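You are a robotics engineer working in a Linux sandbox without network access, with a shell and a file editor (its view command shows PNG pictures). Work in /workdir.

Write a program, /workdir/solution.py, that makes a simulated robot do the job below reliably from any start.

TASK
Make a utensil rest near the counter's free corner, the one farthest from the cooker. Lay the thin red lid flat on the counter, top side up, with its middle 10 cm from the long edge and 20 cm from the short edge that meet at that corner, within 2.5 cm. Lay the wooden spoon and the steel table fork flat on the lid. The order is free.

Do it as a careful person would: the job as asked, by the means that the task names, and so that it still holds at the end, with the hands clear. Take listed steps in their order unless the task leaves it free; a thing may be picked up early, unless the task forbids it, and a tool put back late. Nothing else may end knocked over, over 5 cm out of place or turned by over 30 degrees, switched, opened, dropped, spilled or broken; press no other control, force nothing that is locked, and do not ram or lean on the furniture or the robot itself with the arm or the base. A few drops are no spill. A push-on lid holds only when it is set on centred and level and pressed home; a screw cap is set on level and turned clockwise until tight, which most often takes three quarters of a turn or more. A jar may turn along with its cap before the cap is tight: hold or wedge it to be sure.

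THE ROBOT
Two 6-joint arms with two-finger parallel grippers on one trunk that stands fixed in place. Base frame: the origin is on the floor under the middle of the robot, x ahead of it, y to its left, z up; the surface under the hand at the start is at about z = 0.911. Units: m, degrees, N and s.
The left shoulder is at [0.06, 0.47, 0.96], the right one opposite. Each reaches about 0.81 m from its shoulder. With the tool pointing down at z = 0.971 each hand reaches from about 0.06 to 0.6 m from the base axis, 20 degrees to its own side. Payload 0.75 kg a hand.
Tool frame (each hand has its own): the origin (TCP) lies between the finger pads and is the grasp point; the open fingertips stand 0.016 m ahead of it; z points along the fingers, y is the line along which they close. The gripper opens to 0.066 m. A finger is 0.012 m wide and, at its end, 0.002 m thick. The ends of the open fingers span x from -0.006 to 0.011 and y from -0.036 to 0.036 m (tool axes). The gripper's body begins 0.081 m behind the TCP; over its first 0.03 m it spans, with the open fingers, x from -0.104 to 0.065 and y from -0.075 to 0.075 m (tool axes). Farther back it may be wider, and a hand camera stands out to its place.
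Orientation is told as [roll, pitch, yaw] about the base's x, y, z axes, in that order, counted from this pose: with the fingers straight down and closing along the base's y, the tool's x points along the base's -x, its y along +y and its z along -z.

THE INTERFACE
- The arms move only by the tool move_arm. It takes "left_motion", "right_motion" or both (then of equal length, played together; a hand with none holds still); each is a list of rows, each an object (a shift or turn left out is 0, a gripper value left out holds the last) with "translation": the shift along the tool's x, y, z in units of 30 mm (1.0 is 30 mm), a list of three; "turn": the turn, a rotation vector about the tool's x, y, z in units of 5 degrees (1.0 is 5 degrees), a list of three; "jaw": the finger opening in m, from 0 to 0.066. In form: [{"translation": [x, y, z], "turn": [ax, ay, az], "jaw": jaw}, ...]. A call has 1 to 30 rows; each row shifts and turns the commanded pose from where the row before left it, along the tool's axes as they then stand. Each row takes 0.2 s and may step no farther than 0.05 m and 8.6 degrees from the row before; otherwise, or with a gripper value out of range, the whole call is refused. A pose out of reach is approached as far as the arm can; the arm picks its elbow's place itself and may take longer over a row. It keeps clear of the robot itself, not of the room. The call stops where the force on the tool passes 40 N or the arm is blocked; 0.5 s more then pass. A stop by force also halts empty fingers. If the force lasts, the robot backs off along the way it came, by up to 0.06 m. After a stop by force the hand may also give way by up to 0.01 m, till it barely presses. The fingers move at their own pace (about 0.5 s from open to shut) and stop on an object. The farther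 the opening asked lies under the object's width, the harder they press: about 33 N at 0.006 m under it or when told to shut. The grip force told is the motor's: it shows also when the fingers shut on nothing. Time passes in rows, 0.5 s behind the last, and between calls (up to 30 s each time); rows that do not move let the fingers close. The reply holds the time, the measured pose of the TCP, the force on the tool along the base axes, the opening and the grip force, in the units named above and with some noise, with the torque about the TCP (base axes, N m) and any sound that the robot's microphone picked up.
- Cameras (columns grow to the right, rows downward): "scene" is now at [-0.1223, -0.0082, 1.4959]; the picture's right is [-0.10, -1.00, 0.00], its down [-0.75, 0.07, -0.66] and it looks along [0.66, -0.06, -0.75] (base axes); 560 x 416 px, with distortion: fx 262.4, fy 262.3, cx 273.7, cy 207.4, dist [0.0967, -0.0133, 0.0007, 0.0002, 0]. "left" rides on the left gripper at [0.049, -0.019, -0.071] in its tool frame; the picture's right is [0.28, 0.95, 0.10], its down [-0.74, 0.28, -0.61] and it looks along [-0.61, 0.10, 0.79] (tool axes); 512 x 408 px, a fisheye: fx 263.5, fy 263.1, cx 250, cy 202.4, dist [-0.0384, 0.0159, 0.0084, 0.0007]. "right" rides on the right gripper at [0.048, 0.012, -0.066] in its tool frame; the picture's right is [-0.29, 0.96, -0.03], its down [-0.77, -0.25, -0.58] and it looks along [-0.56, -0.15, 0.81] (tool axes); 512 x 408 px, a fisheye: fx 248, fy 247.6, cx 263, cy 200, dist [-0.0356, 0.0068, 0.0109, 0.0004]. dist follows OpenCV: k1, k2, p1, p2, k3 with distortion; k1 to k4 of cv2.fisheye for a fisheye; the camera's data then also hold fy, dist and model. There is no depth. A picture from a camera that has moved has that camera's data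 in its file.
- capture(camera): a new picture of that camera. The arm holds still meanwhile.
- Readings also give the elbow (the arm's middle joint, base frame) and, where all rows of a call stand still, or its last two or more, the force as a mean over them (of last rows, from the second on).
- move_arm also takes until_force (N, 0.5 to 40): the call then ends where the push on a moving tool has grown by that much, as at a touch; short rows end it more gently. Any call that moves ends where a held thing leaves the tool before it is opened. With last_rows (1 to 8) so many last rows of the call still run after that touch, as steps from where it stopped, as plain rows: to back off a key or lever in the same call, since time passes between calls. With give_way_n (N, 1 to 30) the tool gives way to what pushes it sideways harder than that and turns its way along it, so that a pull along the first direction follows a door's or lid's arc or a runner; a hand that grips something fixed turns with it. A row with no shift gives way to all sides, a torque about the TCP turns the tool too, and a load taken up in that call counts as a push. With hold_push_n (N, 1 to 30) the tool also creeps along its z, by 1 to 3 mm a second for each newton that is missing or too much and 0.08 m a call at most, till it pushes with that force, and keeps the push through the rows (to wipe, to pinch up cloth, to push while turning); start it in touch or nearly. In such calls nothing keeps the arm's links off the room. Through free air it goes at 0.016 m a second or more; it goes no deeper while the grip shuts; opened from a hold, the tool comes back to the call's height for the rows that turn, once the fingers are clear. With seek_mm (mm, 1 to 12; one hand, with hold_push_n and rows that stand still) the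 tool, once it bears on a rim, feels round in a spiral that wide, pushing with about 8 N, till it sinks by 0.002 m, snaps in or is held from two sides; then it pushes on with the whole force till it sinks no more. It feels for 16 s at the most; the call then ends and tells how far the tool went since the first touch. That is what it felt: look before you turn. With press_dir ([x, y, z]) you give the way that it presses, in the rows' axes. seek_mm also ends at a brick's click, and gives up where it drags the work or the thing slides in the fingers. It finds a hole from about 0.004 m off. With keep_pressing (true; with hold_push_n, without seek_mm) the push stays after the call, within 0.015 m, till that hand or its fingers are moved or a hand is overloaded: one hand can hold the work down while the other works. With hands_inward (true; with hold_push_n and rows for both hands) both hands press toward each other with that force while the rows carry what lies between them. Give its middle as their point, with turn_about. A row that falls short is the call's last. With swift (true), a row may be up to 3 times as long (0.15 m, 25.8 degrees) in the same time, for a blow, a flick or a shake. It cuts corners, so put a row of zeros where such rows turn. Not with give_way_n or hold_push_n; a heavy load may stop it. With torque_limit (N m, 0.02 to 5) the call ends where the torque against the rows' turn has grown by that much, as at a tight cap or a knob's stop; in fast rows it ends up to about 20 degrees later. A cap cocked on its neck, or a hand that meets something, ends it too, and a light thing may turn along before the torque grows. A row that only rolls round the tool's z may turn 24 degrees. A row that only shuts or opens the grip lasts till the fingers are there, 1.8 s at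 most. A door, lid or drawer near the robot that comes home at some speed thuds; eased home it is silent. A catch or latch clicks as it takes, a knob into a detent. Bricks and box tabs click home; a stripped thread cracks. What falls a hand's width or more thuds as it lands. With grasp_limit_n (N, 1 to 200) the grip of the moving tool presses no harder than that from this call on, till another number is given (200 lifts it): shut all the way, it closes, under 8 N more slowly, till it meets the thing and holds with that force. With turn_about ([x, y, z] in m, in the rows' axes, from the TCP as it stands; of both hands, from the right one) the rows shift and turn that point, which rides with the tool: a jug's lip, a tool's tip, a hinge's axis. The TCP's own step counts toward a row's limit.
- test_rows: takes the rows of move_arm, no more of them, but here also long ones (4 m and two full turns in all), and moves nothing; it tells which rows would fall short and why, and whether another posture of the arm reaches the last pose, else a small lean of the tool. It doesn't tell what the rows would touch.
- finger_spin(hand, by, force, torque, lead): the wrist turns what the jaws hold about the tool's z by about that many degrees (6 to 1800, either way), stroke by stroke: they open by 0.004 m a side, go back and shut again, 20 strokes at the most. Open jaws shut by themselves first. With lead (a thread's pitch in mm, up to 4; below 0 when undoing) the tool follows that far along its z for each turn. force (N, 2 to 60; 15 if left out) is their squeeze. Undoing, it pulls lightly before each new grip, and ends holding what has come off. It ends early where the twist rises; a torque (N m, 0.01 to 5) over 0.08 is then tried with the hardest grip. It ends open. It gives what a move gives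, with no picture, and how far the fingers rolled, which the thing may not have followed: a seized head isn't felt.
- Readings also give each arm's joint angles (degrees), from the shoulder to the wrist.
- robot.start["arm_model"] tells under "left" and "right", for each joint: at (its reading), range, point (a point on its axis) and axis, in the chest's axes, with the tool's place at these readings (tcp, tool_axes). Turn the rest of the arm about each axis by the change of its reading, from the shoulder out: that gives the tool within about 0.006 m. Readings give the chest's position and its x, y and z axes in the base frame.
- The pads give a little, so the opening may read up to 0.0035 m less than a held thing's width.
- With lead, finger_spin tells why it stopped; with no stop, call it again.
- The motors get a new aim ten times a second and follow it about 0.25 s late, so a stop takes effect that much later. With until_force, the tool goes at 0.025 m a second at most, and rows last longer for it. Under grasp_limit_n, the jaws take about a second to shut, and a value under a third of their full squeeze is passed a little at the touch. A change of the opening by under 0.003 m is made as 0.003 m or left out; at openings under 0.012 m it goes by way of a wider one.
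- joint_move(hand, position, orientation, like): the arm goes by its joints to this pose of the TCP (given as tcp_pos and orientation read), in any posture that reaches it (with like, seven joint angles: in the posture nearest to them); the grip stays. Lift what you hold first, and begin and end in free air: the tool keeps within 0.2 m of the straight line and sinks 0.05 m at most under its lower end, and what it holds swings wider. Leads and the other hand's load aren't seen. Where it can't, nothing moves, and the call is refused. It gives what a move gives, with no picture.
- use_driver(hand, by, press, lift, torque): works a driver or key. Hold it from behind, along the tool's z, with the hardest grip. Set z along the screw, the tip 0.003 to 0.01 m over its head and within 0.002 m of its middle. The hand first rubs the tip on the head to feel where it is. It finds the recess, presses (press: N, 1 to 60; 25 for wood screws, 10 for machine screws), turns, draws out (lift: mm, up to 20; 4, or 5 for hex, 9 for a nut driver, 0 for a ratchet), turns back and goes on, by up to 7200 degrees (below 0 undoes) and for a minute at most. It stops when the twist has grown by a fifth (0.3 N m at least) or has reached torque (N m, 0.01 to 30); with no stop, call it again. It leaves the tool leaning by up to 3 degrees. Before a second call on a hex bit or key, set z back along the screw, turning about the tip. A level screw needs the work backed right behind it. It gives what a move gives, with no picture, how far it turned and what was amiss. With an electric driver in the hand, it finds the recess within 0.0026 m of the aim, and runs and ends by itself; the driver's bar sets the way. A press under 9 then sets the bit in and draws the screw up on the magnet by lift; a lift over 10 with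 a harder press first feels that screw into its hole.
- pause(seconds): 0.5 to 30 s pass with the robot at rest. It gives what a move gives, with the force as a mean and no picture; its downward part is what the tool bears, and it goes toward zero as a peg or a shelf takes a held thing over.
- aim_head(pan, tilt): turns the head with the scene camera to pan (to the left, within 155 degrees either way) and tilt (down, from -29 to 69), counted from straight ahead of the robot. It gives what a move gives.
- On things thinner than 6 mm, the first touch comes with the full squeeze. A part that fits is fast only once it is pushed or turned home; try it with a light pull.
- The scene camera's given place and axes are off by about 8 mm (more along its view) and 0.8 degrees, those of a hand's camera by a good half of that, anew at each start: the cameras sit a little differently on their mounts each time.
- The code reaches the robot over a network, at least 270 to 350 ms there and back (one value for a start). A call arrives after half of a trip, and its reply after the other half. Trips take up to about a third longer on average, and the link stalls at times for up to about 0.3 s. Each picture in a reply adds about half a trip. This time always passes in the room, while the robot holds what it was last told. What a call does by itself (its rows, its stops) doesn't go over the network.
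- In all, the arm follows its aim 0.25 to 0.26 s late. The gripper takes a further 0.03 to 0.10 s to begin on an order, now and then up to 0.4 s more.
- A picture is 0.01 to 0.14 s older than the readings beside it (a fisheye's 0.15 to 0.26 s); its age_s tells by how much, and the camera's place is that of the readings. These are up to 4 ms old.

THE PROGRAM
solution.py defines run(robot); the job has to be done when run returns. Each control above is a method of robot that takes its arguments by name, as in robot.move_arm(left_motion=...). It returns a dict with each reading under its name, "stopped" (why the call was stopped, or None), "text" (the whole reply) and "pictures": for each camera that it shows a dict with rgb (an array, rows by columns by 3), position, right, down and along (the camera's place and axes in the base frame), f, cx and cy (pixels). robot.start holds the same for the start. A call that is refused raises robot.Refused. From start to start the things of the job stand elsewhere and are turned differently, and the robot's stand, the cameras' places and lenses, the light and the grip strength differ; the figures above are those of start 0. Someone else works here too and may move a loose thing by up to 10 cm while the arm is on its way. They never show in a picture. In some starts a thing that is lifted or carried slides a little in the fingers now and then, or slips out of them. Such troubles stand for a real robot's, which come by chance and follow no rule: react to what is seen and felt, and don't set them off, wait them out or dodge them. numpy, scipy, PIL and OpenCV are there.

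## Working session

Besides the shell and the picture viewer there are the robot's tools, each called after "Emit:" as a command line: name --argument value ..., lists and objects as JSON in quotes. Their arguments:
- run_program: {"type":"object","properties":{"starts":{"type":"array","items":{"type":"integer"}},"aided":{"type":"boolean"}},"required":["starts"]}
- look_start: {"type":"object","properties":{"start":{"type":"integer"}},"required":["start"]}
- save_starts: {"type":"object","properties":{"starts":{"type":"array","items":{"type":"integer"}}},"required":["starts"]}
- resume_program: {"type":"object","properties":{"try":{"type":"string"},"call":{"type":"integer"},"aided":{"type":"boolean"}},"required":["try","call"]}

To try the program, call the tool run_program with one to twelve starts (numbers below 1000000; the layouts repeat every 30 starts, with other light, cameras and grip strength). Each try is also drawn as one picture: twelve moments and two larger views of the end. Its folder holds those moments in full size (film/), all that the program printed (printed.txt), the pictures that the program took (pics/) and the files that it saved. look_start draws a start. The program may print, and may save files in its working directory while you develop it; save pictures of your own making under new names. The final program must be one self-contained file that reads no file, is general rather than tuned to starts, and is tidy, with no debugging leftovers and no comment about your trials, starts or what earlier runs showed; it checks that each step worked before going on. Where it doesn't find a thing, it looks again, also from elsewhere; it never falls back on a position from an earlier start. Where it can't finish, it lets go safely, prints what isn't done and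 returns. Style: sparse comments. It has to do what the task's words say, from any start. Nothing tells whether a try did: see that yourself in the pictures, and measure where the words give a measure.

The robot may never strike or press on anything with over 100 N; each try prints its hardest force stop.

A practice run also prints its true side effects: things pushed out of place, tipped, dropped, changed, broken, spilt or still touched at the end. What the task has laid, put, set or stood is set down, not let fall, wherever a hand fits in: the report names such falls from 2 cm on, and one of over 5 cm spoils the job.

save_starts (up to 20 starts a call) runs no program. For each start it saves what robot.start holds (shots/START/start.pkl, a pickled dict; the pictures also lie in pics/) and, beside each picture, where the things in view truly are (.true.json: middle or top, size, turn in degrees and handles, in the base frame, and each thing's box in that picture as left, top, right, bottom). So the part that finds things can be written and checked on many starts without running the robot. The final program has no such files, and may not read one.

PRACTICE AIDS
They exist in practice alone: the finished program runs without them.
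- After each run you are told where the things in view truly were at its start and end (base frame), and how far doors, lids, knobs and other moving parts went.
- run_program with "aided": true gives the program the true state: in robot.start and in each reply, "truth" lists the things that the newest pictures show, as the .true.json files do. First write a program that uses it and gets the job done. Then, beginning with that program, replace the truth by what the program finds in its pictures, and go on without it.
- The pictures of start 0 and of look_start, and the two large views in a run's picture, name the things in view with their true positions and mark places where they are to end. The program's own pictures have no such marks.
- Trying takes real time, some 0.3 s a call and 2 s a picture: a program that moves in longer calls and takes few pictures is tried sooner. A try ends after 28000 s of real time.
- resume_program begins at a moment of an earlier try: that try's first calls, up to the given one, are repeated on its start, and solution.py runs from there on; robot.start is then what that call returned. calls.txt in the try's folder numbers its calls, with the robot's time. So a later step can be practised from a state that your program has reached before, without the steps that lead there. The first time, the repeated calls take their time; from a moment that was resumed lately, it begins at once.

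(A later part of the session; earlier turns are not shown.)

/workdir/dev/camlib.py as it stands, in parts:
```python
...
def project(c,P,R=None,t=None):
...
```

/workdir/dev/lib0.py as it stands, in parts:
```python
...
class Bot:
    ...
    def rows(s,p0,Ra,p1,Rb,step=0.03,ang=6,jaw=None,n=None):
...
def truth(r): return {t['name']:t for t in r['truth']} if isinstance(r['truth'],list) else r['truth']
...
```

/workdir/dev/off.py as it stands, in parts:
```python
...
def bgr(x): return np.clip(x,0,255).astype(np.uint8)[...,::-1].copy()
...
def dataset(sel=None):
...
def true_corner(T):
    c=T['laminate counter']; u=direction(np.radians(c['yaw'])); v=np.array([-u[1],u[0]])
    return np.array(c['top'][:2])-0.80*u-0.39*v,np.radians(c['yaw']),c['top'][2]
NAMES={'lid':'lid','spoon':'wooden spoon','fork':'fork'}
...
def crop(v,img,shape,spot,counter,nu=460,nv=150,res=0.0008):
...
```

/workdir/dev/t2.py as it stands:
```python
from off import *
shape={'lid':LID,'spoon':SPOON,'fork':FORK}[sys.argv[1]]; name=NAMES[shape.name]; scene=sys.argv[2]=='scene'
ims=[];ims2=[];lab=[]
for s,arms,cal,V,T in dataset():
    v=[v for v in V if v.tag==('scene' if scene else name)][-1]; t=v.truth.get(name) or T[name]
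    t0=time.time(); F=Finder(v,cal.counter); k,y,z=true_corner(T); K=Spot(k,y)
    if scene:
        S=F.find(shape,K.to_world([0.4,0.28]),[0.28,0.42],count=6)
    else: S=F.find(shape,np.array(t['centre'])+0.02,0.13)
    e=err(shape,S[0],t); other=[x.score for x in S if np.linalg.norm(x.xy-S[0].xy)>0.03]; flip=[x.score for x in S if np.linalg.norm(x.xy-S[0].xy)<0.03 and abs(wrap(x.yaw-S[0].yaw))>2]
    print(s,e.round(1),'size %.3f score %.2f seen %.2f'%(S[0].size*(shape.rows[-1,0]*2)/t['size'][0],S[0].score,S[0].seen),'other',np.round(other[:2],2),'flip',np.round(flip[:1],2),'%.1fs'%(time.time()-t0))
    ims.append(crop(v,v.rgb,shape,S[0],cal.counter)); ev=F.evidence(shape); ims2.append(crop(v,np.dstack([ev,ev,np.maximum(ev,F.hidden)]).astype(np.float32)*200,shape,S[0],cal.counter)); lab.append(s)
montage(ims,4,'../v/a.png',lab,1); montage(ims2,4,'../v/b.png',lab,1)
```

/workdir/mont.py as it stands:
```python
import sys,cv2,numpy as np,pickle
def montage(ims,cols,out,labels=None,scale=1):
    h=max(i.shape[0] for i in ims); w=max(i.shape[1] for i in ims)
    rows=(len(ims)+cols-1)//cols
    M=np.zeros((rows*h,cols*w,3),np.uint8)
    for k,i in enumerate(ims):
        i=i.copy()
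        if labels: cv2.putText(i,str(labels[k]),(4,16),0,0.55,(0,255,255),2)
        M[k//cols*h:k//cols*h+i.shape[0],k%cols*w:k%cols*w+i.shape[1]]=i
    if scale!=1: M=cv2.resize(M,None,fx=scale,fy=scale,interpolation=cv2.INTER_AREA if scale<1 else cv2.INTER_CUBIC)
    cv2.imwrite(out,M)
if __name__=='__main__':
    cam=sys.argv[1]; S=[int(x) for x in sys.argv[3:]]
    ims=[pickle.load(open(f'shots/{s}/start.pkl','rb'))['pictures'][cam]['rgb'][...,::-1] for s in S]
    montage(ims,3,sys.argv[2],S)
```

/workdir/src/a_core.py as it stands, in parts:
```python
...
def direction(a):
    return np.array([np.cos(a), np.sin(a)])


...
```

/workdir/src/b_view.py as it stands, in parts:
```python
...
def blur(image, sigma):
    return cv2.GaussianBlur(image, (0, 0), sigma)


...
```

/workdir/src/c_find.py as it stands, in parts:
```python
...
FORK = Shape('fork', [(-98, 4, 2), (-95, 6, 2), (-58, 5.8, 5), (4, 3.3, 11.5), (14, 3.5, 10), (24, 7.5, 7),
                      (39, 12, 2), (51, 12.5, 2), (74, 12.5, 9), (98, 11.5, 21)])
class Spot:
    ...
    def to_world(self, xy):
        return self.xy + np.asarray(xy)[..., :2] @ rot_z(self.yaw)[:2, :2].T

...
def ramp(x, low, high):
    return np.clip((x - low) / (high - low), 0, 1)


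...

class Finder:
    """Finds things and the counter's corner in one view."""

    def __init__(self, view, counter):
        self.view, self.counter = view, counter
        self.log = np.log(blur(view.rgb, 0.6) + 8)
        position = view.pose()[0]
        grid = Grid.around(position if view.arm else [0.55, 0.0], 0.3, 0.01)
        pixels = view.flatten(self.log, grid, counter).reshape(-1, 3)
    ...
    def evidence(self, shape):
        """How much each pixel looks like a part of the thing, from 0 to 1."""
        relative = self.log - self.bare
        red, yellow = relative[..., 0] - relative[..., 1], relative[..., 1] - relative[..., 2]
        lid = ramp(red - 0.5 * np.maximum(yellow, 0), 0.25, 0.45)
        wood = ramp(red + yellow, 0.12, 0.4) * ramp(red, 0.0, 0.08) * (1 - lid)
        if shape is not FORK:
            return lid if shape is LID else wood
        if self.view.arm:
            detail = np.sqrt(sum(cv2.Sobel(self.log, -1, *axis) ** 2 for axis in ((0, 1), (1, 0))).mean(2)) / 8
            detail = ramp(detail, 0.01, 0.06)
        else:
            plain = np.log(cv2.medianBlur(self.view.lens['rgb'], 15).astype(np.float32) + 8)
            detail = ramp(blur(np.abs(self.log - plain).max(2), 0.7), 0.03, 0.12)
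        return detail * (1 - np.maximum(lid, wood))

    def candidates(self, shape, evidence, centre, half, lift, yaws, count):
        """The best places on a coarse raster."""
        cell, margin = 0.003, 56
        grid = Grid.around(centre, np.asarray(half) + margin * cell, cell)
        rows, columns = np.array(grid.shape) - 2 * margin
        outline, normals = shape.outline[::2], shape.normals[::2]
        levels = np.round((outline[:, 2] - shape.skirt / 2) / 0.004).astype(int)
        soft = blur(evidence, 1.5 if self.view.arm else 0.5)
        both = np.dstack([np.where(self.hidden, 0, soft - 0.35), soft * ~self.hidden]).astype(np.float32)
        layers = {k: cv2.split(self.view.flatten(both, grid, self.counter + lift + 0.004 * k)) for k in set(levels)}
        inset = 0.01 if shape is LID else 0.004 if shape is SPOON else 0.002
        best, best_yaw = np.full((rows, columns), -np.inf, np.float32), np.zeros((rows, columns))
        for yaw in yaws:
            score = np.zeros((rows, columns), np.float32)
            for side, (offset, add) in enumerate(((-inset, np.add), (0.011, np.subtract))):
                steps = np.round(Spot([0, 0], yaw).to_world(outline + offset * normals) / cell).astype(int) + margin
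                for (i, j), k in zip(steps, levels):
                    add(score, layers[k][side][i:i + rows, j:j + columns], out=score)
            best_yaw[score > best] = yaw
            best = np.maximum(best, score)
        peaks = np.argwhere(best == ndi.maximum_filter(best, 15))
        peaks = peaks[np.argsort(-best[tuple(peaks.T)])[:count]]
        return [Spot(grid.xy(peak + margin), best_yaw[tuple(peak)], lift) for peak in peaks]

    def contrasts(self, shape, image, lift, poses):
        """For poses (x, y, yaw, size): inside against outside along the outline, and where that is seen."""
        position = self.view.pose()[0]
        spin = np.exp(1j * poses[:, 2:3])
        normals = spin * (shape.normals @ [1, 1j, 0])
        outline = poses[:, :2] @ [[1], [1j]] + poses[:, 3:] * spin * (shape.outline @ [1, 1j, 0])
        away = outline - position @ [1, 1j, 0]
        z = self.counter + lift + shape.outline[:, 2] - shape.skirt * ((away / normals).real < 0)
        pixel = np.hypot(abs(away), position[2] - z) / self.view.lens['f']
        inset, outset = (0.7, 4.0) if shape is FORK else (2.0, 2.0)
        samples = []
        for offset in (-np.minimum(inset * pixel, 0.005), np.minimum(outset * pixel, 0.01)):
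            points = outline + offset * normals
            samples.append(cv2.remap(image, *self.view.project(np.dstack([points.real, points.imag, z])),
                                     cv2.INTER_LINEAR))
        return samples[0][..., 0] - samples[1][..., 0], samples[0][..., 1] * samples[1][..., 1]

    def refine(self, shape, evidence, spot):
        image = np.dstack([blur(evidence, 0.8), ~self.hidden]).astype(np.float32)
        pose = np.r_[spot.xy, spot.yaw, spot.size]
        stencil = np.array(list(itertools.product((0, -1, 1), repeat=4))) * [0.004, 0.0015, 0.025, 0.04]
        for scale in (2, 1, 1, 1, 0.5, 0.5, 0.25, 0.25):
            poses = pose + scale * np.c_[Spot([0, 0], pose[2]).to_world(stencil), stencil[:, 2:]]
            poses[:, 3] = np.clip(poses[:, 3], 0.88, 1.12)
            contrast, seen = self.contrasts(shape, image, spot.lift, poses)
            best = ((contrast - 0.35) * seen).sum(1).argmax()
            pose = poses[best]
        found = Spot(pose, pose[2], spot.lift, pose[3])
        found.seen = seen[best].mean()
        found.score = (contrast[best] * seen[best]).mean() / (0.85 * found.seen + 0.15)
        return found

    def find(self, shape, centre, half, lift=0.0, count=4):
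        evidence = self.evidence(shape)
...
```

View /workdir/v/b.png

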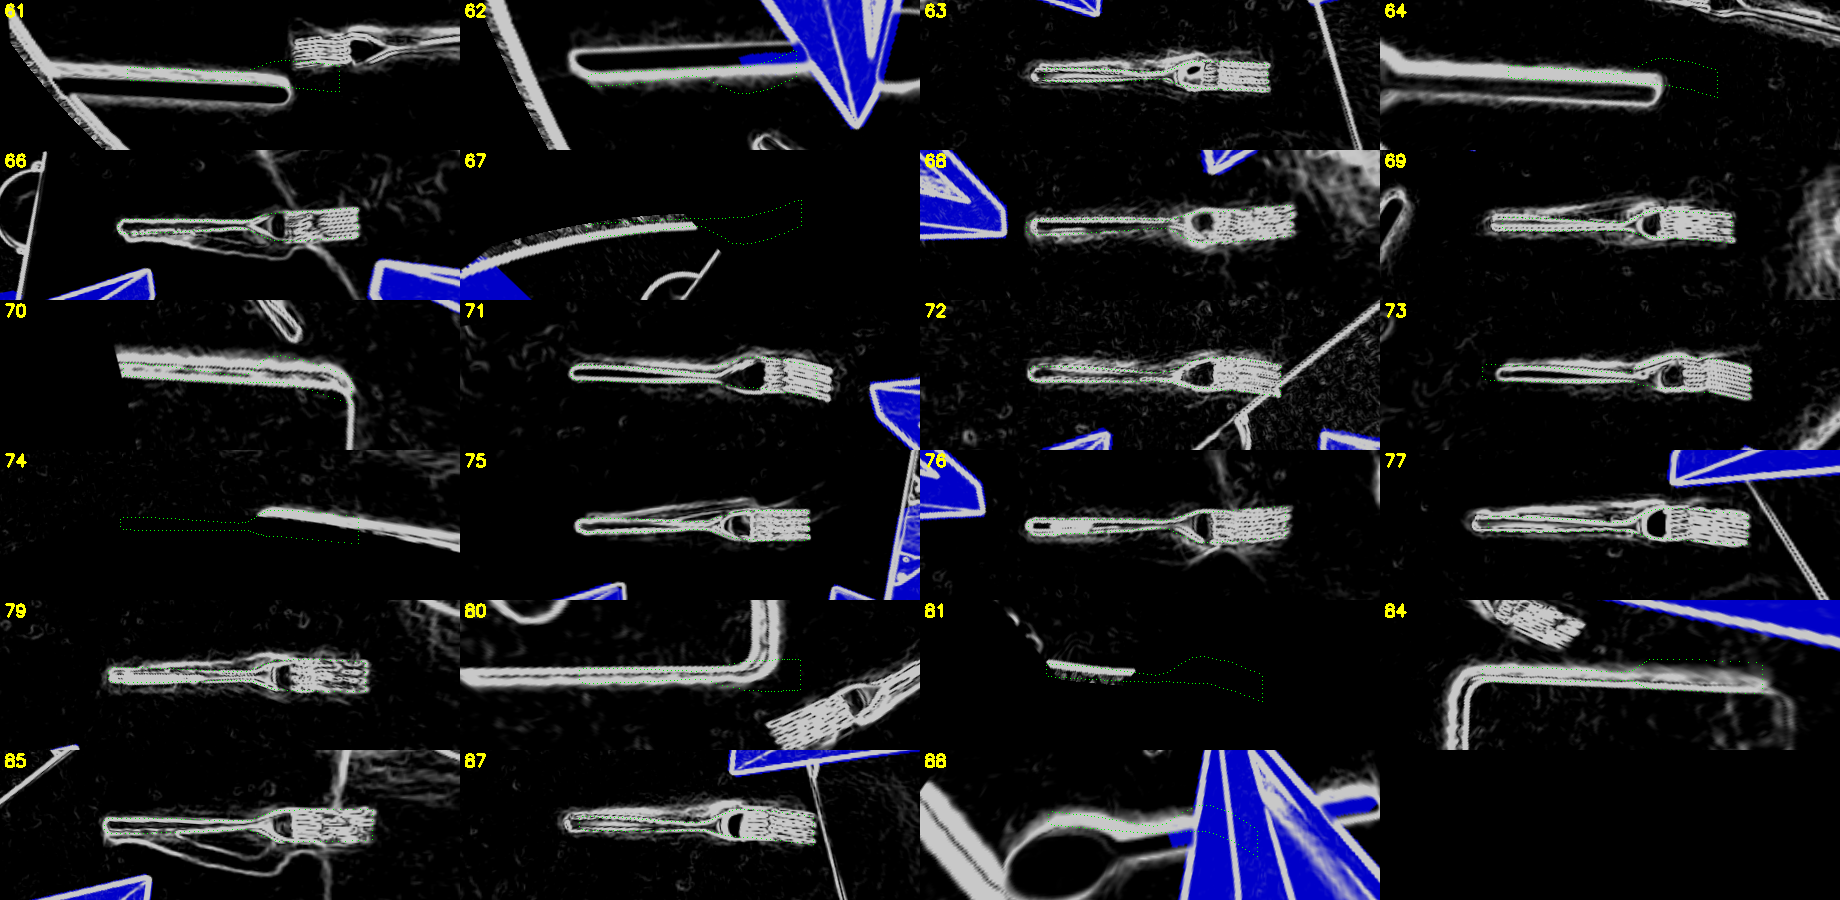

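```bash
cd /workdir; python3 - <<'E'
s=open('src/c_find.py').read()
s=s.replace("""            detail = np.sqrt(sum(cv2.Sobel(self.log, -1, *axis) ** 2 for axis in ((0, 1), (1, 0))).mean(2)) / 8
            detail = ramp(detail, 0.01, 0.06)
""","""            detail = blur(np.abs((blur(self.log, 0.6) - blur(self.log, 1.5)).mean(2)), 1.0)
            grain = np.median(detail[(self.log - self.bare).min(2) > -0.4])
            detail = ramp(np.log(detail / (grain + 0.001) + 1e-3), 0.3, 2.3)
""")
s=s.replace("""            score = np.zeros((rows, columns), np.float32)
""","""            parts = np.zeros((6, rows, columns), np.float32)
""")
s=s.replace("""                for (i, j), k in zip(steps, levels):
                    add(score, layers[k][side][i:i + rows, j:j + columns], out=score)
""","""                for n, (i, j) in enumerate(steps):
                    add(parts[n // 10], layers[levels[n]][side][i:i + rows, j:j + columns], out=parts[n // 10])
            score = parts.mean(0) + 0.5 * parts.min(0)
""")
s=s.replace("""            best = ((contrast - 0.35) * seen).sum(1).argmax()
""","""            parts = ((contrast - 0.35) * seen).reshape(len(poses), 6, -1).mean(2)
            best = (parts.mean(1) + 0.2 * parts.min(1)).argmax()
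""")
s=s.replace("""        found.score = (contrast[best] * seen[best]).mean() / (0.85 * found.seen + 0.15)
""","""        found.score = 0.35 + (parts[best].mean() + 0.5 * parts[best].min()) / 1.5
""")
s=s.replace("(0.7, 4.0) if shape is FORK","(1.0, 5.0) if shape is FORK").replace("0.35 +","NEUTRAL +").replace("- 0.35","- NEUTRAL").replace("class Finder:","NEUTRAL = 0.2\n\nclass Finder:")
open('src/c_find.py','w').write(s)
E
cd dev; python3 t2.py fork hand
```

```text
61 [ 0.9 -0.5 -0.1] size 0.991 score 0.40 seen 1.00 other [0.25 0.23] flip [] 0.2s
62 [-6.2 -5.1  4.4] size 0.994 score 0.43 seen 1.00 other [0.33 0.32] flip [0.22] 0.2s
63 [-2.9 -3.5 -0.2] size 0.996 score 0.69 seen 1.00 other [0.34 0.33] flip [0.28] 0.2s
64 [ 4.  -3.8 -0.1] size 1.001 score 0.46 seen 1.00 other [0.33 0.33] flip [0.14] 0.2s
66 [-3.6 -4.5  0.3] size 1.007 score 0.54 seen 1.00 other [0.36 0.3 ] flip [0.31] 0.2s
67 [ 6.   6.8 -0.3] size 1.008 score 0.52 seen 1.00 other [0.35 0.29] flip [0.22] 0.2s
68 [-6.9 17.6  1.9] size 0.985 score 0.66 seen 1.00 other [0.32 0.25] flip [0.23] 0.2s
69 [-2.6 -0.3  0.4] size 0.985 score 0.77 seen 1.00 other [0.27 0.22] flip [0.33] 0.2s
70 [-5.3 -1.8  0.1] size 0.990 score 0.43 seen 1.00 other [0.41 0.34] flip [0.26] 0.2s
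71 [-16.6  -0.5  -1.3] size 0.999 score 0.67 seen 1.00 other [0.31 0.2 ] flip [0.33] 0.2s
72 [ 4.2 -0.1  0. ] size 0.995 score 0.65 seen 1.00 other [0.35 0.33] flip [0.2] 0.2s
73 [2.8 5.4 1.4] size 0.995 score 0.58 seen 1.00 other [0.26 0.23] flip [0.27] 0.2s
74 [ 1.1 -3.   0. ] size 0.991 score 0.49 seen 1.00 other [0.29 0.28] flip [0.23] 0.2s
75 [-1.9  7.3 -1.7] size 1.016 score 0.60 seen 1.00 other [0.3  0.29] flip [0.32] 0.2s
76 [ 1.8  0.2 -0.4] size 0.995 score 0.77 seen 1.00 other [0.28 0.28] flip [0.3] 0.2s
77 [-1.1  3.2 -0.3] size 1.003 score 0.63 seen 1.00 other [0.44 0.39] flip [0.32] 0.2s
79 [1.7 2.6 1. ] size 0.995 score 0.63 seen 1.00 other [0.37 0.36] flip [0.22] 0.2s
80 [-2.9 -5.   0. ] size 0.989 score 0.50 seen 1.00 other [0.47 0.41] flip [0.26] 0.2s
81 [-3.  -0.5 -0.1] size 1.008 score 0.73 seen 1.00 other [0.35 0.26] flip [0.26] 0.2s
84 [-11.2  17.8   1.6] size 0.994 score 0.67 seen 1.00 other [0.47 0.43] flip [0.28] 0.2s
85 [ 9.  -9.8 -1.3] size 0.980 score 0.61 seen 1.00 other [0.34 0.32] flip [0.3] 0.2s
87 [8.9 4.5 0.6] size 0.980 score 0.67 seen 1.00 other [0.34 0.32] flip [0.22] 0.2s
88 [-1.1  0.5 -0.2] size 1.003 score 0.68 seen 1.00 other [0.29 0.27] flip [0.21] 0.2s
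```

```bash
cd /workdir/dev; python3 - <<'E'
s=open('t2.py').read()
s=s.replace("ims.append(crop(v,v.rgb,shape,S[0],cal.counter));","O=[x for x in S if np.linalg.norm(x.xy-S[0].xy)>0.03]; ims.append(crop(v,v.rgb,shape,O[0] if len(sys.argv)>3 and O else S[0],cal.counter));")
open('t2.py','w').write(s)
E
python3 t2.py fork hand o >/dev/null; python3 -c "
import cv2,numpy as np
a=cv2.imread('../v/a.png');b=cv2.imread('../v/b.png');cv2.imwrite('../v/a.png',cv2.resize(np.vstack([b,a]),None,fx=0.85,fy=0.85,interpolation=cv2.INTER_AREA))"
```

```text
(no output)
```

View /workdir/v/a.png

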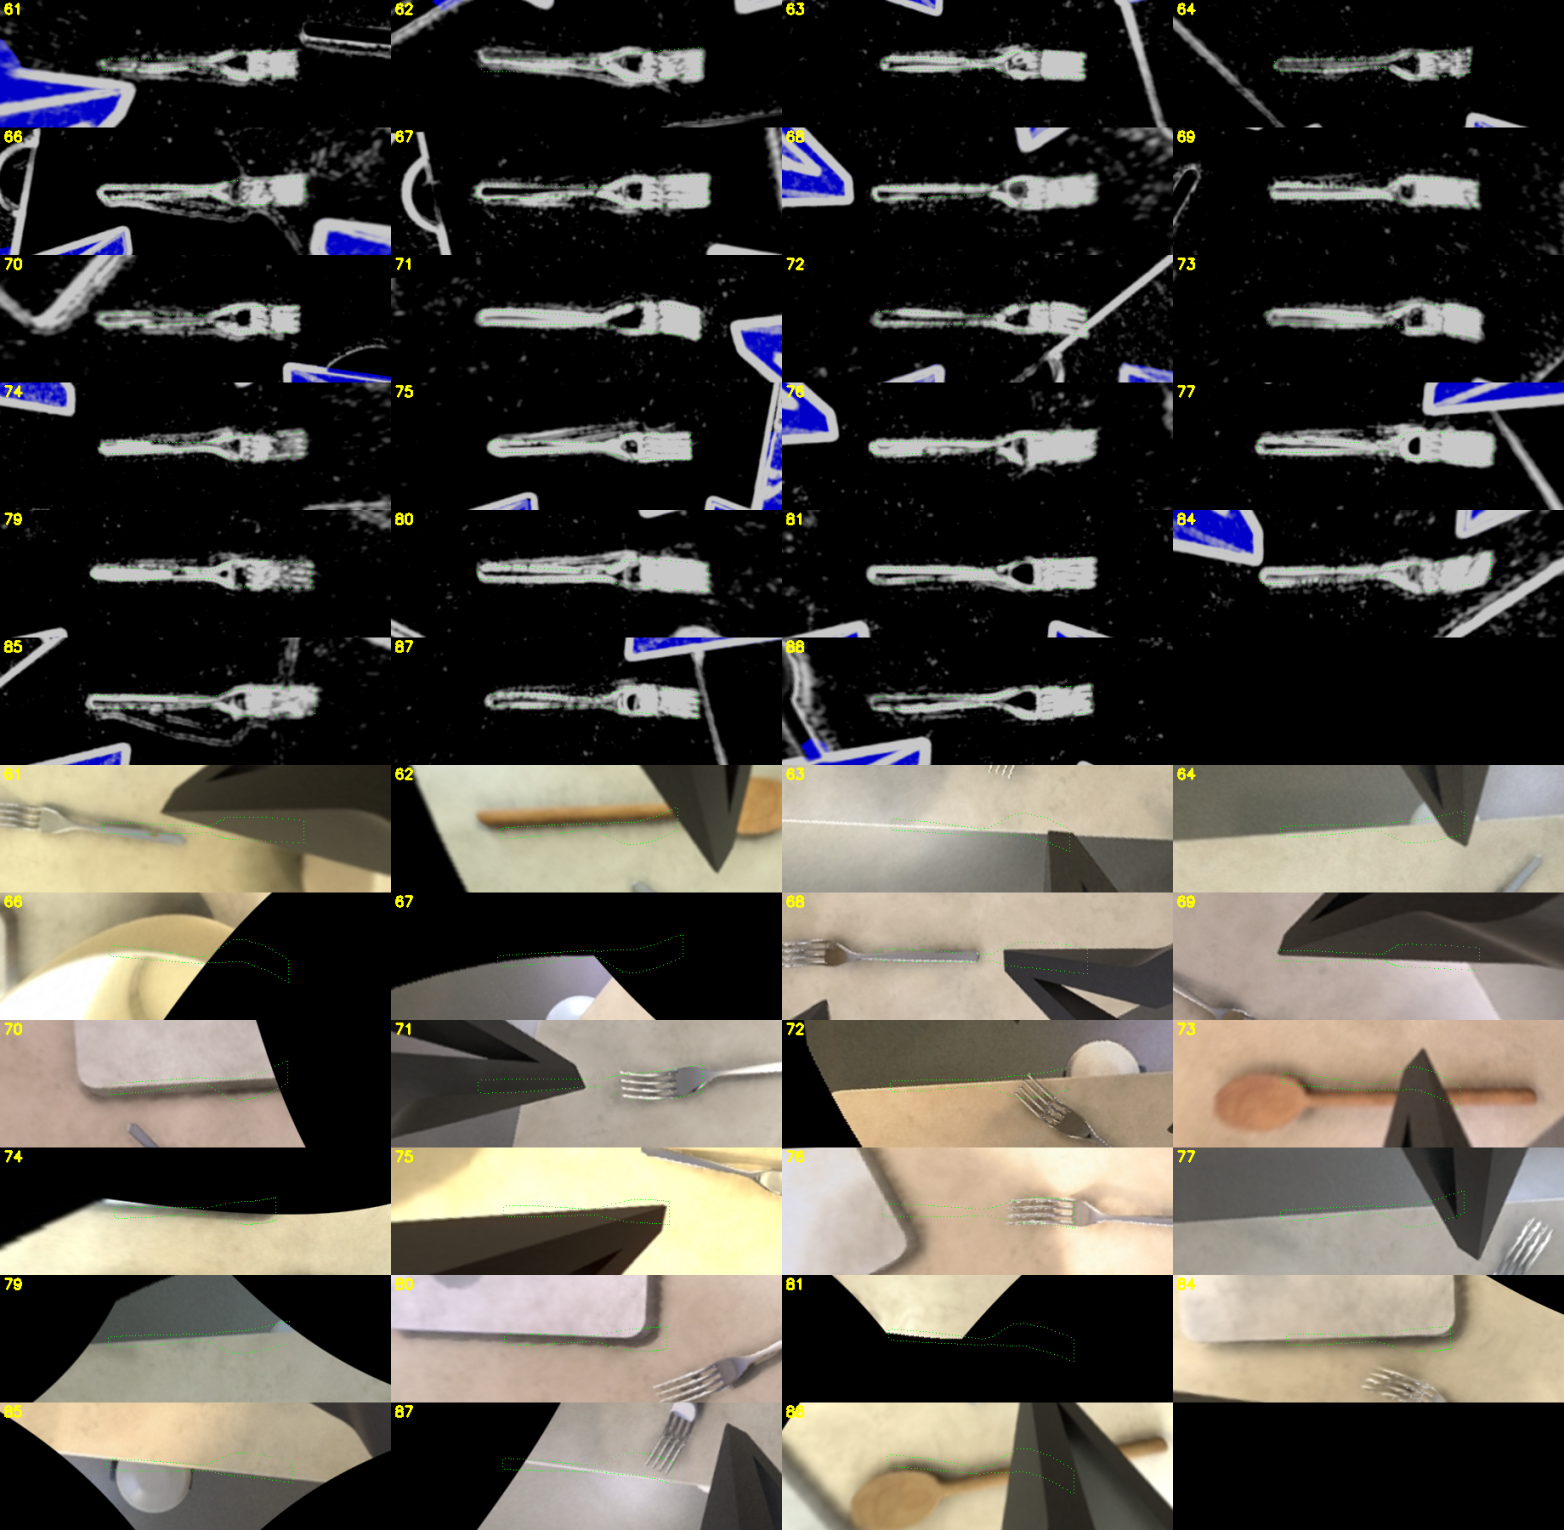

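```bash
cd /workdir; python3 - <<'E'
s=open('src/c_find.py').read()
s=s.replace("""        return found

""","""        if shape is FORK and self.view.arm:
            found.score *= 0.4 + 0.6 * self.tines(image, found)
        return found

    def tines(self, image, spot):
        \"\"\"How fully fine detail fills the place where the fork's tines should be.\"\"\"
        patch = np.stack(np.meshgrid(np.linspace(0.058, 0.093, 12), np.linspace(-0.01, 0.01, 5)), -1)
        z = self.counter + spot.lift + np.interp(patch[..., 0], FORK.rows[:, 0], FORK.rows[:, 2])
        points = np.dstack([spot.to_world(patch * spot.size), z])
        detail, seen = cv2.split(cv2.remap(image, *self.view.project(points), cv2.INTER_LINEAR))
        return ramp((detail * seen).min(0).sum() / max(seen.min(0).sum(), 6), 0.1, 0.5)

""")
open('src/c_find.py','w').write(s)
E
cd dev; python3 t2.py fork hand | cut -d']' -f2- | cut -c12-; python3 t2.py fork scene; cp ../v/b.png ../v/c.png; python3 t2.py spoon hand;  python3 t2.py spoon scene | cut -c1-90
```

```text
 score 0.40 seen 1.00 other [0.18 0.11] flip [] 0.2s
 score 0.43 seen 1.00 other [0.2  0.18] flip [0.09] 0.2s
 score 0.69 seen 1.00 other [0.13 0.13] flip [0.11] 0.2s
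 score 0.46 seen 1.00 other [0.13 0.13] flip [0.06] 0.2s
 score 0.54 seen 1.00 other [0.15 0.12] flip [0.18] 0.2s
 score 0.52 seen 1.00 other [0.16 0.14] flip [0.09] 0.2s
 score 0.66 seen 1.00 other [0.24 0.23] flip [0.09] 0.2s
 score 0.77 seen 1.00 other [0.22 0.11] flip [0.13] 0.2s
 score 0.43 seen 1.00 other [0.41 0.25] flip [0.13] 0.2s
 score 0.67 seen 1.00 other [0.31 0.08] flip [0.16] 0.2s
 score 0.65 seen 1.00 other [0.27 0.2 ] flip [0.08] 0.2s
 score 0.58 seen 1.00 other [0.23 0.23] flip [0.11] 0.2s
 score 0.49 seen 1.00 other [0.11 0.11] flip [0.09] 0.2s
 score 0.60 seen 1.00 other [0.23 0.14] flip [0.17] 0.2s
 score 0.77 seen 1.00 other [0.28 0.11] flip [0.12] 0.2s
 score 0.63 seen 1.00 other [0.18 0.15] flip [0.18] 0.2s
 score 0.63 seen 1.00 other [0.17 0.15] flip [0.09] 0.2s
 score 0.50 seen 1.00 other [0.36 0.36] flip [0.26] 0.2s
 score 0.73 seen 1.00 other [0.14 0.1 ] flip [0.11] 0.2s
 score 0.67 seen 1.00 other [0.26 0.2 ] flip [0.13] 0.2s
 score 0.61 seen 1.00 other [0.16 0.15] flip [0.19] 0.2s
 score 0.67 seen 1.00 other [0.19 0.13] flip [0.09] 0.2s
 score 0.68 seen 1.00 other [0.12 0.11] flip [0.09] 0.2s
61 [441.8 167.3 -85.4] size 0.980 score 0.59 seen 1.00 other [0.58 0.53] flip [0.39] 0.4s
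62 [-234.   216.   121.2] size 0.851 score 0.63 seen 1.00 other [0.61 0.56] flip [0.61] 0.4s
63 [168.7 -64.4 103.9] size 0.943 score 0.70 seen 1.00 other [0.62 0.58] flip [0.64] 0.4s
64 [ 60.2 245.5 -32.4] size 0.959 score 0.72 seen 1.00 other [0.62 0.6 ] flip [0.7] 0.4s
66 [ 5.622e+02 -5.000e-01 -1.091e+02] size 0.953 score 0.36 seen 1.00 other [0.28 0.25] flip [0.28] 0.4s
67 [ 351.9 -127.1  -36.6] size 0.821 score 0.60 seen 1.00 other [0.57 0.54] flip [0.55] 0.4s
68 [ -32.5 -187.2  162. ] size 0.876 score 0.56 seen 1.00 other [0.54 0.51] flip [0.44] 0.4s
69 [-299.4 -130.5 -127.7] size 0.932 score 0.64 seen 1.00 other [0.56 0.55] flip [0.44] 0.4s
70 [  97.7 -114.1   18.9] size 0.889 score 0.65 seen 1.00 other [0.65 0.57] flip [0.44] 0.4s
71 [-240.5 -216.1   79. ] size 0.933 score 0.65 seen 1.00 other [0.54 0.47] flip [0.6] 0.4s
72 [ 194.7   60.2 -144.1] size 0.867 score 0.41 seen 1.00 other [0.37 0.36] flip [0.41] 0.4s
73 [ 188.6 -279.2 -100.4] size 0.946 score 0.43 seen 1.00 other [0.41 0.37] flip [0.41] 0.4s
74 [-152.9 -163.4  103.1] size 1.002 score 0.60 seen 1.00 other [0.57 0.54] flip [0.32] 0.4s
75 [-2.7 -4.1 -0.1] size 0.913 score 0.69 seen 1.00 other [0.46 0.34] flip [0.49] 0.4s
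76 [-0.1 -5.7 -1.1] size 0.975 score 0.46 seen 1.00 other [0.45 0.41] flip [0.37] 0.4s
77 [-293.9   21.4  102.4] size 0.825 score 0.52 seen 1.00 other [0.42 0.42] flip [0.42] 0.4s
79 [ -94.1  153.8 -172.1] size 0.876 score 0.67 seen 1.00 other [0.64 0.59] flip [0.43] 0.4s
80 [-8.2  7.3  1.4] size 0.980 score 0.67 seen 1.00 other [0.54 0.5 ] flip [0.56] 0.4s
81 [ 222.7  262.8 -115.1] size 0.829 score 0.64 seen 1.00 other [0.52 0.49] flip [0.52] 0.4s
84 [-373.8  135.8   72.4] size 0.833 score 0.58 seen 1.00 other [0.55 0.46] flip [0.41] 0.4s
85 [ 230.5 -101.4 -123.8] size 0.865 score 0.56 seen 1.00 other [0.51 0.48] flip [0.46] 0.4s
87 [-394.3  -78.4  114.9] size 0.889 score 0.43 seen 1.00 other [0.43 0.41] flip [0.36] 0.4s
88 [-51.4  11.8  -2. ] size 0.825 score 0.60 seen 1.00 other [0.59 0.55] flip [0.41] 0.4s
61 [-0.4  0.2 -1. ] size 1.027 score 0.76 seen 1.00 other [0.37 0.2 ] flip [] 0.1s
62 [-7.8  1.4  1.1] size 1.007 score 0.85 seen 1.00 other [0.41 0.14] flip [] 0.1s
63 [ 1.8 -1.5  0.6] size 0.947 score 0.69 seen 1.00 other [0.39 0.15] flip [] 0.1s
64 [ 4.  -6.2 -0.7] size 0.977 score 0.65 seen 1.00 other [0.35 0.2 ] flip [] 0.1s
66 [3.8 5.4 0.4] size 0.987 score 0.63 seen 0.93 other [0.36 0.2 ] flip [] 0.1s
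67 [-0.   7.1 -1.1] size 0.987 score 0.88 seen 1.00 other [0.15 0.15] flip [] 0.1s
68 [20.3  3.8 -1.3] size 0.987 score 0.84 seen 1.00 other [0.2  0.11] flip [] 0.1s
69 [ 3.2 -1.   0.4] size 0.987 score 0.79 seen 1.00 other [0.39 0.2 ] flip [] 0.1s
70 [-3.3 -0.   0.7] size 0.997 score 0.85 seen 1.00 other [0.2  0.14] flip [] 0.1s
71 [-1.7  7.4 -0.3] size 0.977 score 0.82 seen 1.00 other [0.42 0.2 ] flip [] 0.1s
72 [1.4 2.3 0.6] size 0.967 score 0.70 seen 1.00 other [0.37 0.2 ] flip [] 0.1s
73 [-6.9 -1.1  0.9] size 0.987 score 0.65 seen 1.00 other [0.38 0.2 ] flip [] 0.1s
74 [0. 1. 0.] size 0.977 score 0.79 seen 1.00 other [0.39 0.2 ] flip [] 0.1s
75 [-2.  -8.9 -0.6] size 0.997 score 0.81 seen 1.00 other [0.38 0.2 ] flip [] 0.1s
76 [ 6.7 -2.8 -0.4] size 0.957 score 0.75 seen 1.00 other [0.2 0.2] flip [] 0.1s
77 [9.2 2.4 0.3] size 0.957 score 0.74 seen 1.00 other [0.4 0.2] flip [] 0.1s
79 [-2.2  0.6 -0.7] size 0.997 score 0.55 seen 1.00 other [0.2 0.2] flip [] 0.1s
80 [ 4.   3.8 -1.1] size 0.967 score 0.77 seen 0.94 other [0.2 0.2] flip [] 0.1s
81 [9.1 0.6 0.1] size 0.957 score 0.82 seen 1.00 other [0.42 0.2 ] flip [] 0.1s
84 [  1.6 -14.6   1.7] size 0.977 score 0.82 seen 1.00 other [0.19 0.15] flip [] 0.1s
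85 [12.4 -0.9 -1.6] size 0.997 score 0.88 seen 1.00 other [0.42 0.2 ] flip [] 0.1s
87 [2.9 9.3 0.9] size 0.997 score 0.88 seen 1.00 other [0.46 0.15] flip [] 0.1s
88 [-2.2  1.1 -0.3] size 1.027 score 0.60 seen 1.00 other [0.2 0.2] flip [] 0.1s
61 [ 4.3 -0.3 -1. ] size 0.957 score 0.66 seen 1.00 other [0.26 0.23] flip [] 0.2s
62 [-15.  -25.1  -0.4] size 0.967 score 0.65 seen 1.00 other [0.2  0.16] flip [] 0.2s
63 [-29.1 -18.    2.4] size 1.027 score 0.59 seen 1.00 other [0.54 0.33] flip [] 0.2s
64 [ -5.3 -31.1  -1.1] size 0.977 score 0.62 seen 1.00 other [0.25 0.16] flip [] 0.2s
66 [-6.   4.2  1.9] size 1.007 score 0.29 seen 1.00 other [0.22 0.21] flip [0.22] 0.2s
67 [ 15.  -14.6   0.4] size 0.917 score 0.65 seen 1.00 other [0.2  0.15] flip [] 0.2s
68 [-14.    5.5   0.3] size 0.977 score 0.73 seen 1.00 other [0.19 0.19] flip [] 0.2s
69 [-14.3 -16.7  -1. ] size 0.977 score 0.68 seen 1.00 other [0.2  0.15] flip [] 0.2s
70 [-21.8  -6.8  -0.4] size 0.977 score 0.66 seen 1.00 other [0.15 0.14] flip [] 0.2s
71 [14.9 -2.8  0.4] size 0.967 score 0.85 seen 1.00 other [0.22 0.21] flip [] 0.2s
72 [-13.7   5.7   0.6] size 0.967 score 0.53 seen 1.00 other [0.17 0.15] flip [] 0.2s
73 [  4.1 -20.6   0.6] size 0.887 score 0.30 seen 1.00 other [0.11 0.11] flip [] 0.2s
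74 [ 2.  -1.6  0.4] size 0.977 score 0.65 seen 1.00 other [0.36 0.15] flip [] 0.2s
75 [-173.1 -196.3  144.1] size 0.877 score 0.31 seen 1.00 other [0.23 0.21] flip [] 0.2s
76 [ 5.8 -5.7 -0.4] size 0.877 score 0.57 seen 1.00 other [0.14 0.13] flip [] 0.2s
77 [28.2  4.3  1. ] size 0.877 score 0.44 seen 1.00 other [0.2 0.2] flip [] 0.2s
79 [-2.6 11.3 -1.1] size 1.007 score 0.42 seen 1.00 other [0.19 0.18] flip [] 0.2s
80 [15.  -1.  -0.4] size 0.947 score 0.78 seen 1.00 other [0.19 0.11] flip [] 0.2s
81 [-6.   7.8  0.2] size 0.937 score 0.53 seen 1.00 other [0.2  0.14] flip [] 0.2s
84 [24.   4.   1.7] size 0.977 score 0.46 seen 1.00 other [0.38 0.15] flip [] 0.2s
85 [ -2.3 -10.   -0.4] size 0.987 score 0.68 seen 1.00 other [0.15 0.15] flip [] 0.2s
87 [13.1  0.1 -0.3] size 0.977 score 0.74 seen 1.00 other [0.29 0.27] flip [] 0.2s
88 [19.   6.6 -0.3] size 0.997 score 0.65 seen 1.00 other [0.18 0.18] flip [] 0.2s
```

```bash
cd /workdir/dev; cat > t3.py <<'E'
from off import *
# colour statistics with poses fitted near the truth; cache the poses
P={}
for s,arms,cal,V,T in dataset():
    row=[]
    for shape in(SPOON,LID,FORK):
        name=NAMES[shape.name]
        for tag in(name,'scene'):
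            v=[v for v in V if v.tag==tag][-1]; t=v.truth.get(name) or T[name]; F=Finder(v,cal.counter); ev=F.evidence(shape)
            rel=F.log-F.bare
            if shape is SPOON: 
                w=rel[...,0]-rel[...,2]; ev=ramp(w-ndi.median_filter(w[::2,::2],21 if v.arm else 9).repeat(2,0).repeat(2,1),0.05,0.35)
            S=[F.refine(shape,ev,x) for x in F.candidates(shape,ev,t['centre'],0.035,0,np.radians(t['yaw']+np.arange(-3,4,3)),1)]; x=S[0]; P[s,shape.name,tag=='scene']=(x.xy,x.yaw,x.size)
            if shape is FORK: continue
            L=np.array([(a,0,0.012) for a in np.arange(-0.13,0.13,0.005)]) if shape is SPOON else np.array([(a,b,0.025) for a in np.linspace(-.07,.07,15) for b in np.linspace(-.04,.04,9)])
            Q=np.c_[x.to_world(L),cal.counter+L[:,2]][None]; c=cv2.remap(rel,*v.project(Q),cv2.INTER_LINEAR)[0]
            a,b=c[:,0]-c[:,1],c[:,1]-c[:,2]
            row.append('%s a %.2f %.2f %.2f b %.2f %.2f'%(shape.name[0]+tag[0],*np.percentile(a,[10,50,90]),*np.percentile(b,[10,90])))
    print(s,' | '.join(row).replace('0.','.'))
pickle.dump(P,open('poses.pkl','wb'))
E
python3 t3.py; cat > g7.py <<'E'
from off import *
shape={'lid':LID,'spoon':SPOON,'fork':FORK}[sys.argv[1]]
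ims=[];lab=[];res=0.0025
for s,arms,cal,V,T in dataset():
    v=[v for v in V if v.tag=='scene'][-1]; k,y,z=true_corner(T); u=direction(y); w=direction(y+np.pi/2)
    nu,nv=370,270; F=Finder(v,cal.counter); ev=F.evidence(shape).astype(np.float32)
    P=np.r_[k,cal.counter]+(nv-20-np.arange(nv))[:,None,None]*res*np.r_[w,0]+(np.arange(nu)-20)[None,:,None]*res*np.r_[u,0]
    im=bgr(cv2.remap(np.dstack([ev]*3)*255,*v.project(P),cv2.INTER_LINEAR))
    ims.append(im); lab.append(s)
montage(ims,5,'../v/a.png',lab,0.9)
E
python3 g7.py fork
```

```text
61 sw a .26 .27 .28 b .35 .43 | ss a .16 .17 .26 b .14 .29 | ll a .60 .72 .78 b -.01 .04 | ls a .27 .38 .50 b -.10 -.06
62 sw a .22 .23 .25 b .32 .38 | ss a .15 .17 .22 b .20 .34 | ll a .53 .71 .80 b .02 .06 | ls a .19 .32 .46 b -.01 .06
63 sw a .18 .20 .21 b .15 .21 | ss a .16 .19 .22 b .15 .20 | ll a .59 .76 .84 b .03 .10 | ls a -.06 .01 .43 b -.20 .05
64 sw a .19 .21 .22 b .14 .17 | ss a .15 .17 .21 b .12 .20 | ll a .59 .71 .77 b .05 .10 | ls a .37 .52 .59 b .05 .12
66 sw a .18 .21 .23 b .27 .33 | ss a .05 .19 .24 b .26 .41 | ll a .86 1.00 1.09 b -.19 -.13 | ls a .69 .80 .88 b .07 .09
67 sw a .15 .16 .17 b .43 .51 | ss a .12 .12 .18 b .20 .34 | ll a .67 .77 .81 b .03 .06 | ls a .48 .58 .64 b -.03 -.01
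68 sw a .18 .19 .21 b .26 .31 | ss a .13 .15 .21 b .24 .34 | ll a .53 .70 .78 b -.33 -.24 | ls a .32 .48 .58 b -.19 -.14
69 sw a .14 .15 .17 b .31 .43 | ss a .12 .15 .20 b .22 .39 | ll a .57 .73 .79 b .03 .08 | ls a .37 .48 .60 b -.04 -.01
70 sw a .25 .26 .28 b .24 .28 | ss a .16 .17 .23 b .16 .25 | ll a .61 .78 .90 b -.27 -.18 | ls a .23 .39 .52 b -.08 -.06
71 sw a .20 .22 .24 b .25 .30 | ss a .21 .22 .28 b .20 .31 | ll a .65 .74 .78 b -.10 -.06 | ls a .22 .39 .52 b -.11 -.08
72 sw a .19 .20 .23 b .24 .28 | ss a .14 .16 .23 b .11 .21 | ll a .69 .80 .88 b .21 .29 | ls a .67 .77 .82 b .14 .22
73 sw a .18 .19 .21 b .15 .19 | ss a .12 .12 .18 b .06 .15 | ll a .47 .62 .71 b -.08 -.04 | ls a .46 .54 .61 b -.11 -.08
74 sw a .23 .26 .29 b .18 .26 | ss a .22 .25 .28 b .16 .23 | ll a .47 .69 .80 b .00 .06 | ls a .65 .70 .74 b .07 .14
75 sw a .23 .25 .27 b .21 .27 | ss a .18 .22 .27 b .51 .61 | ll a .64 .74 .77 b -.28 -.23 | ls a .36 .48 .64 b .09 .13
76 sw a .24 .26 .27 b .13 .17 | ss a .17 .19 .22 b .11 .14 | ll a .82 .99 1.06 b -.42 -.30 | ls a .36 .48 .64 b -.20 -.11
77 sw a .15 .16 .17 b .23 .27 | ss a .12 .13 .16 b .13 .19 | ll a .60 .71 .77 b -.31 -.23 | ls a .62 .69 .74 b -.25 -.19
79 sw a .16 .18 .20 b .15 .18 | ss a .17 .19 .22 b .15 .20 | ll a .58 .68 .74 b -.14 -.10 | ls a .32 .35 .44 b .01 .04
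80 sw a .21 .22 .24 b .26 .32 | ss a .17 .19 .25 b .17 .30 | ll a .54 .73 .83 b -.31 -.21 | ls a .32 .48 .60 b -.22 -.15
81 sw a .20 .22 .24 b .19 .24 | ss a .16 .20 .22 b .15 .21 | ll a .91 .98 1.03 b -.01 .06 | ls a .48 .60 .74 b .02 .06
84 sw a .24 .25 .27 b .26 .32 | ss a .17 .18 .20 b .11 .16 | ll a .64 .79 .87 b .28 .45 | ls a .68 .76 .79 b .21 .32
85 sw a .21 .23 .25 b .31 .37 | ss a .13 .16 .24 b .16 .38 | ll a .55 .77 .88 b -.17 -.12 | ls a .75 .84 .88 b -.13 -.08
87 sw a .24 .25 .29 b .30 .35 | ss a .16 .18 .24 b .18 .29 | ll a .66 .77 .87 b .13 .21 | ls a .64 .70 .74 b .10 .13
88 sw a .19 .20 .21 b .27 .31 | ss a .12 .13 .17 b .18 .27 | ll a .53 .69 .76 b .11 .19 | ls a .39 .51 .59 b .15 .29
```

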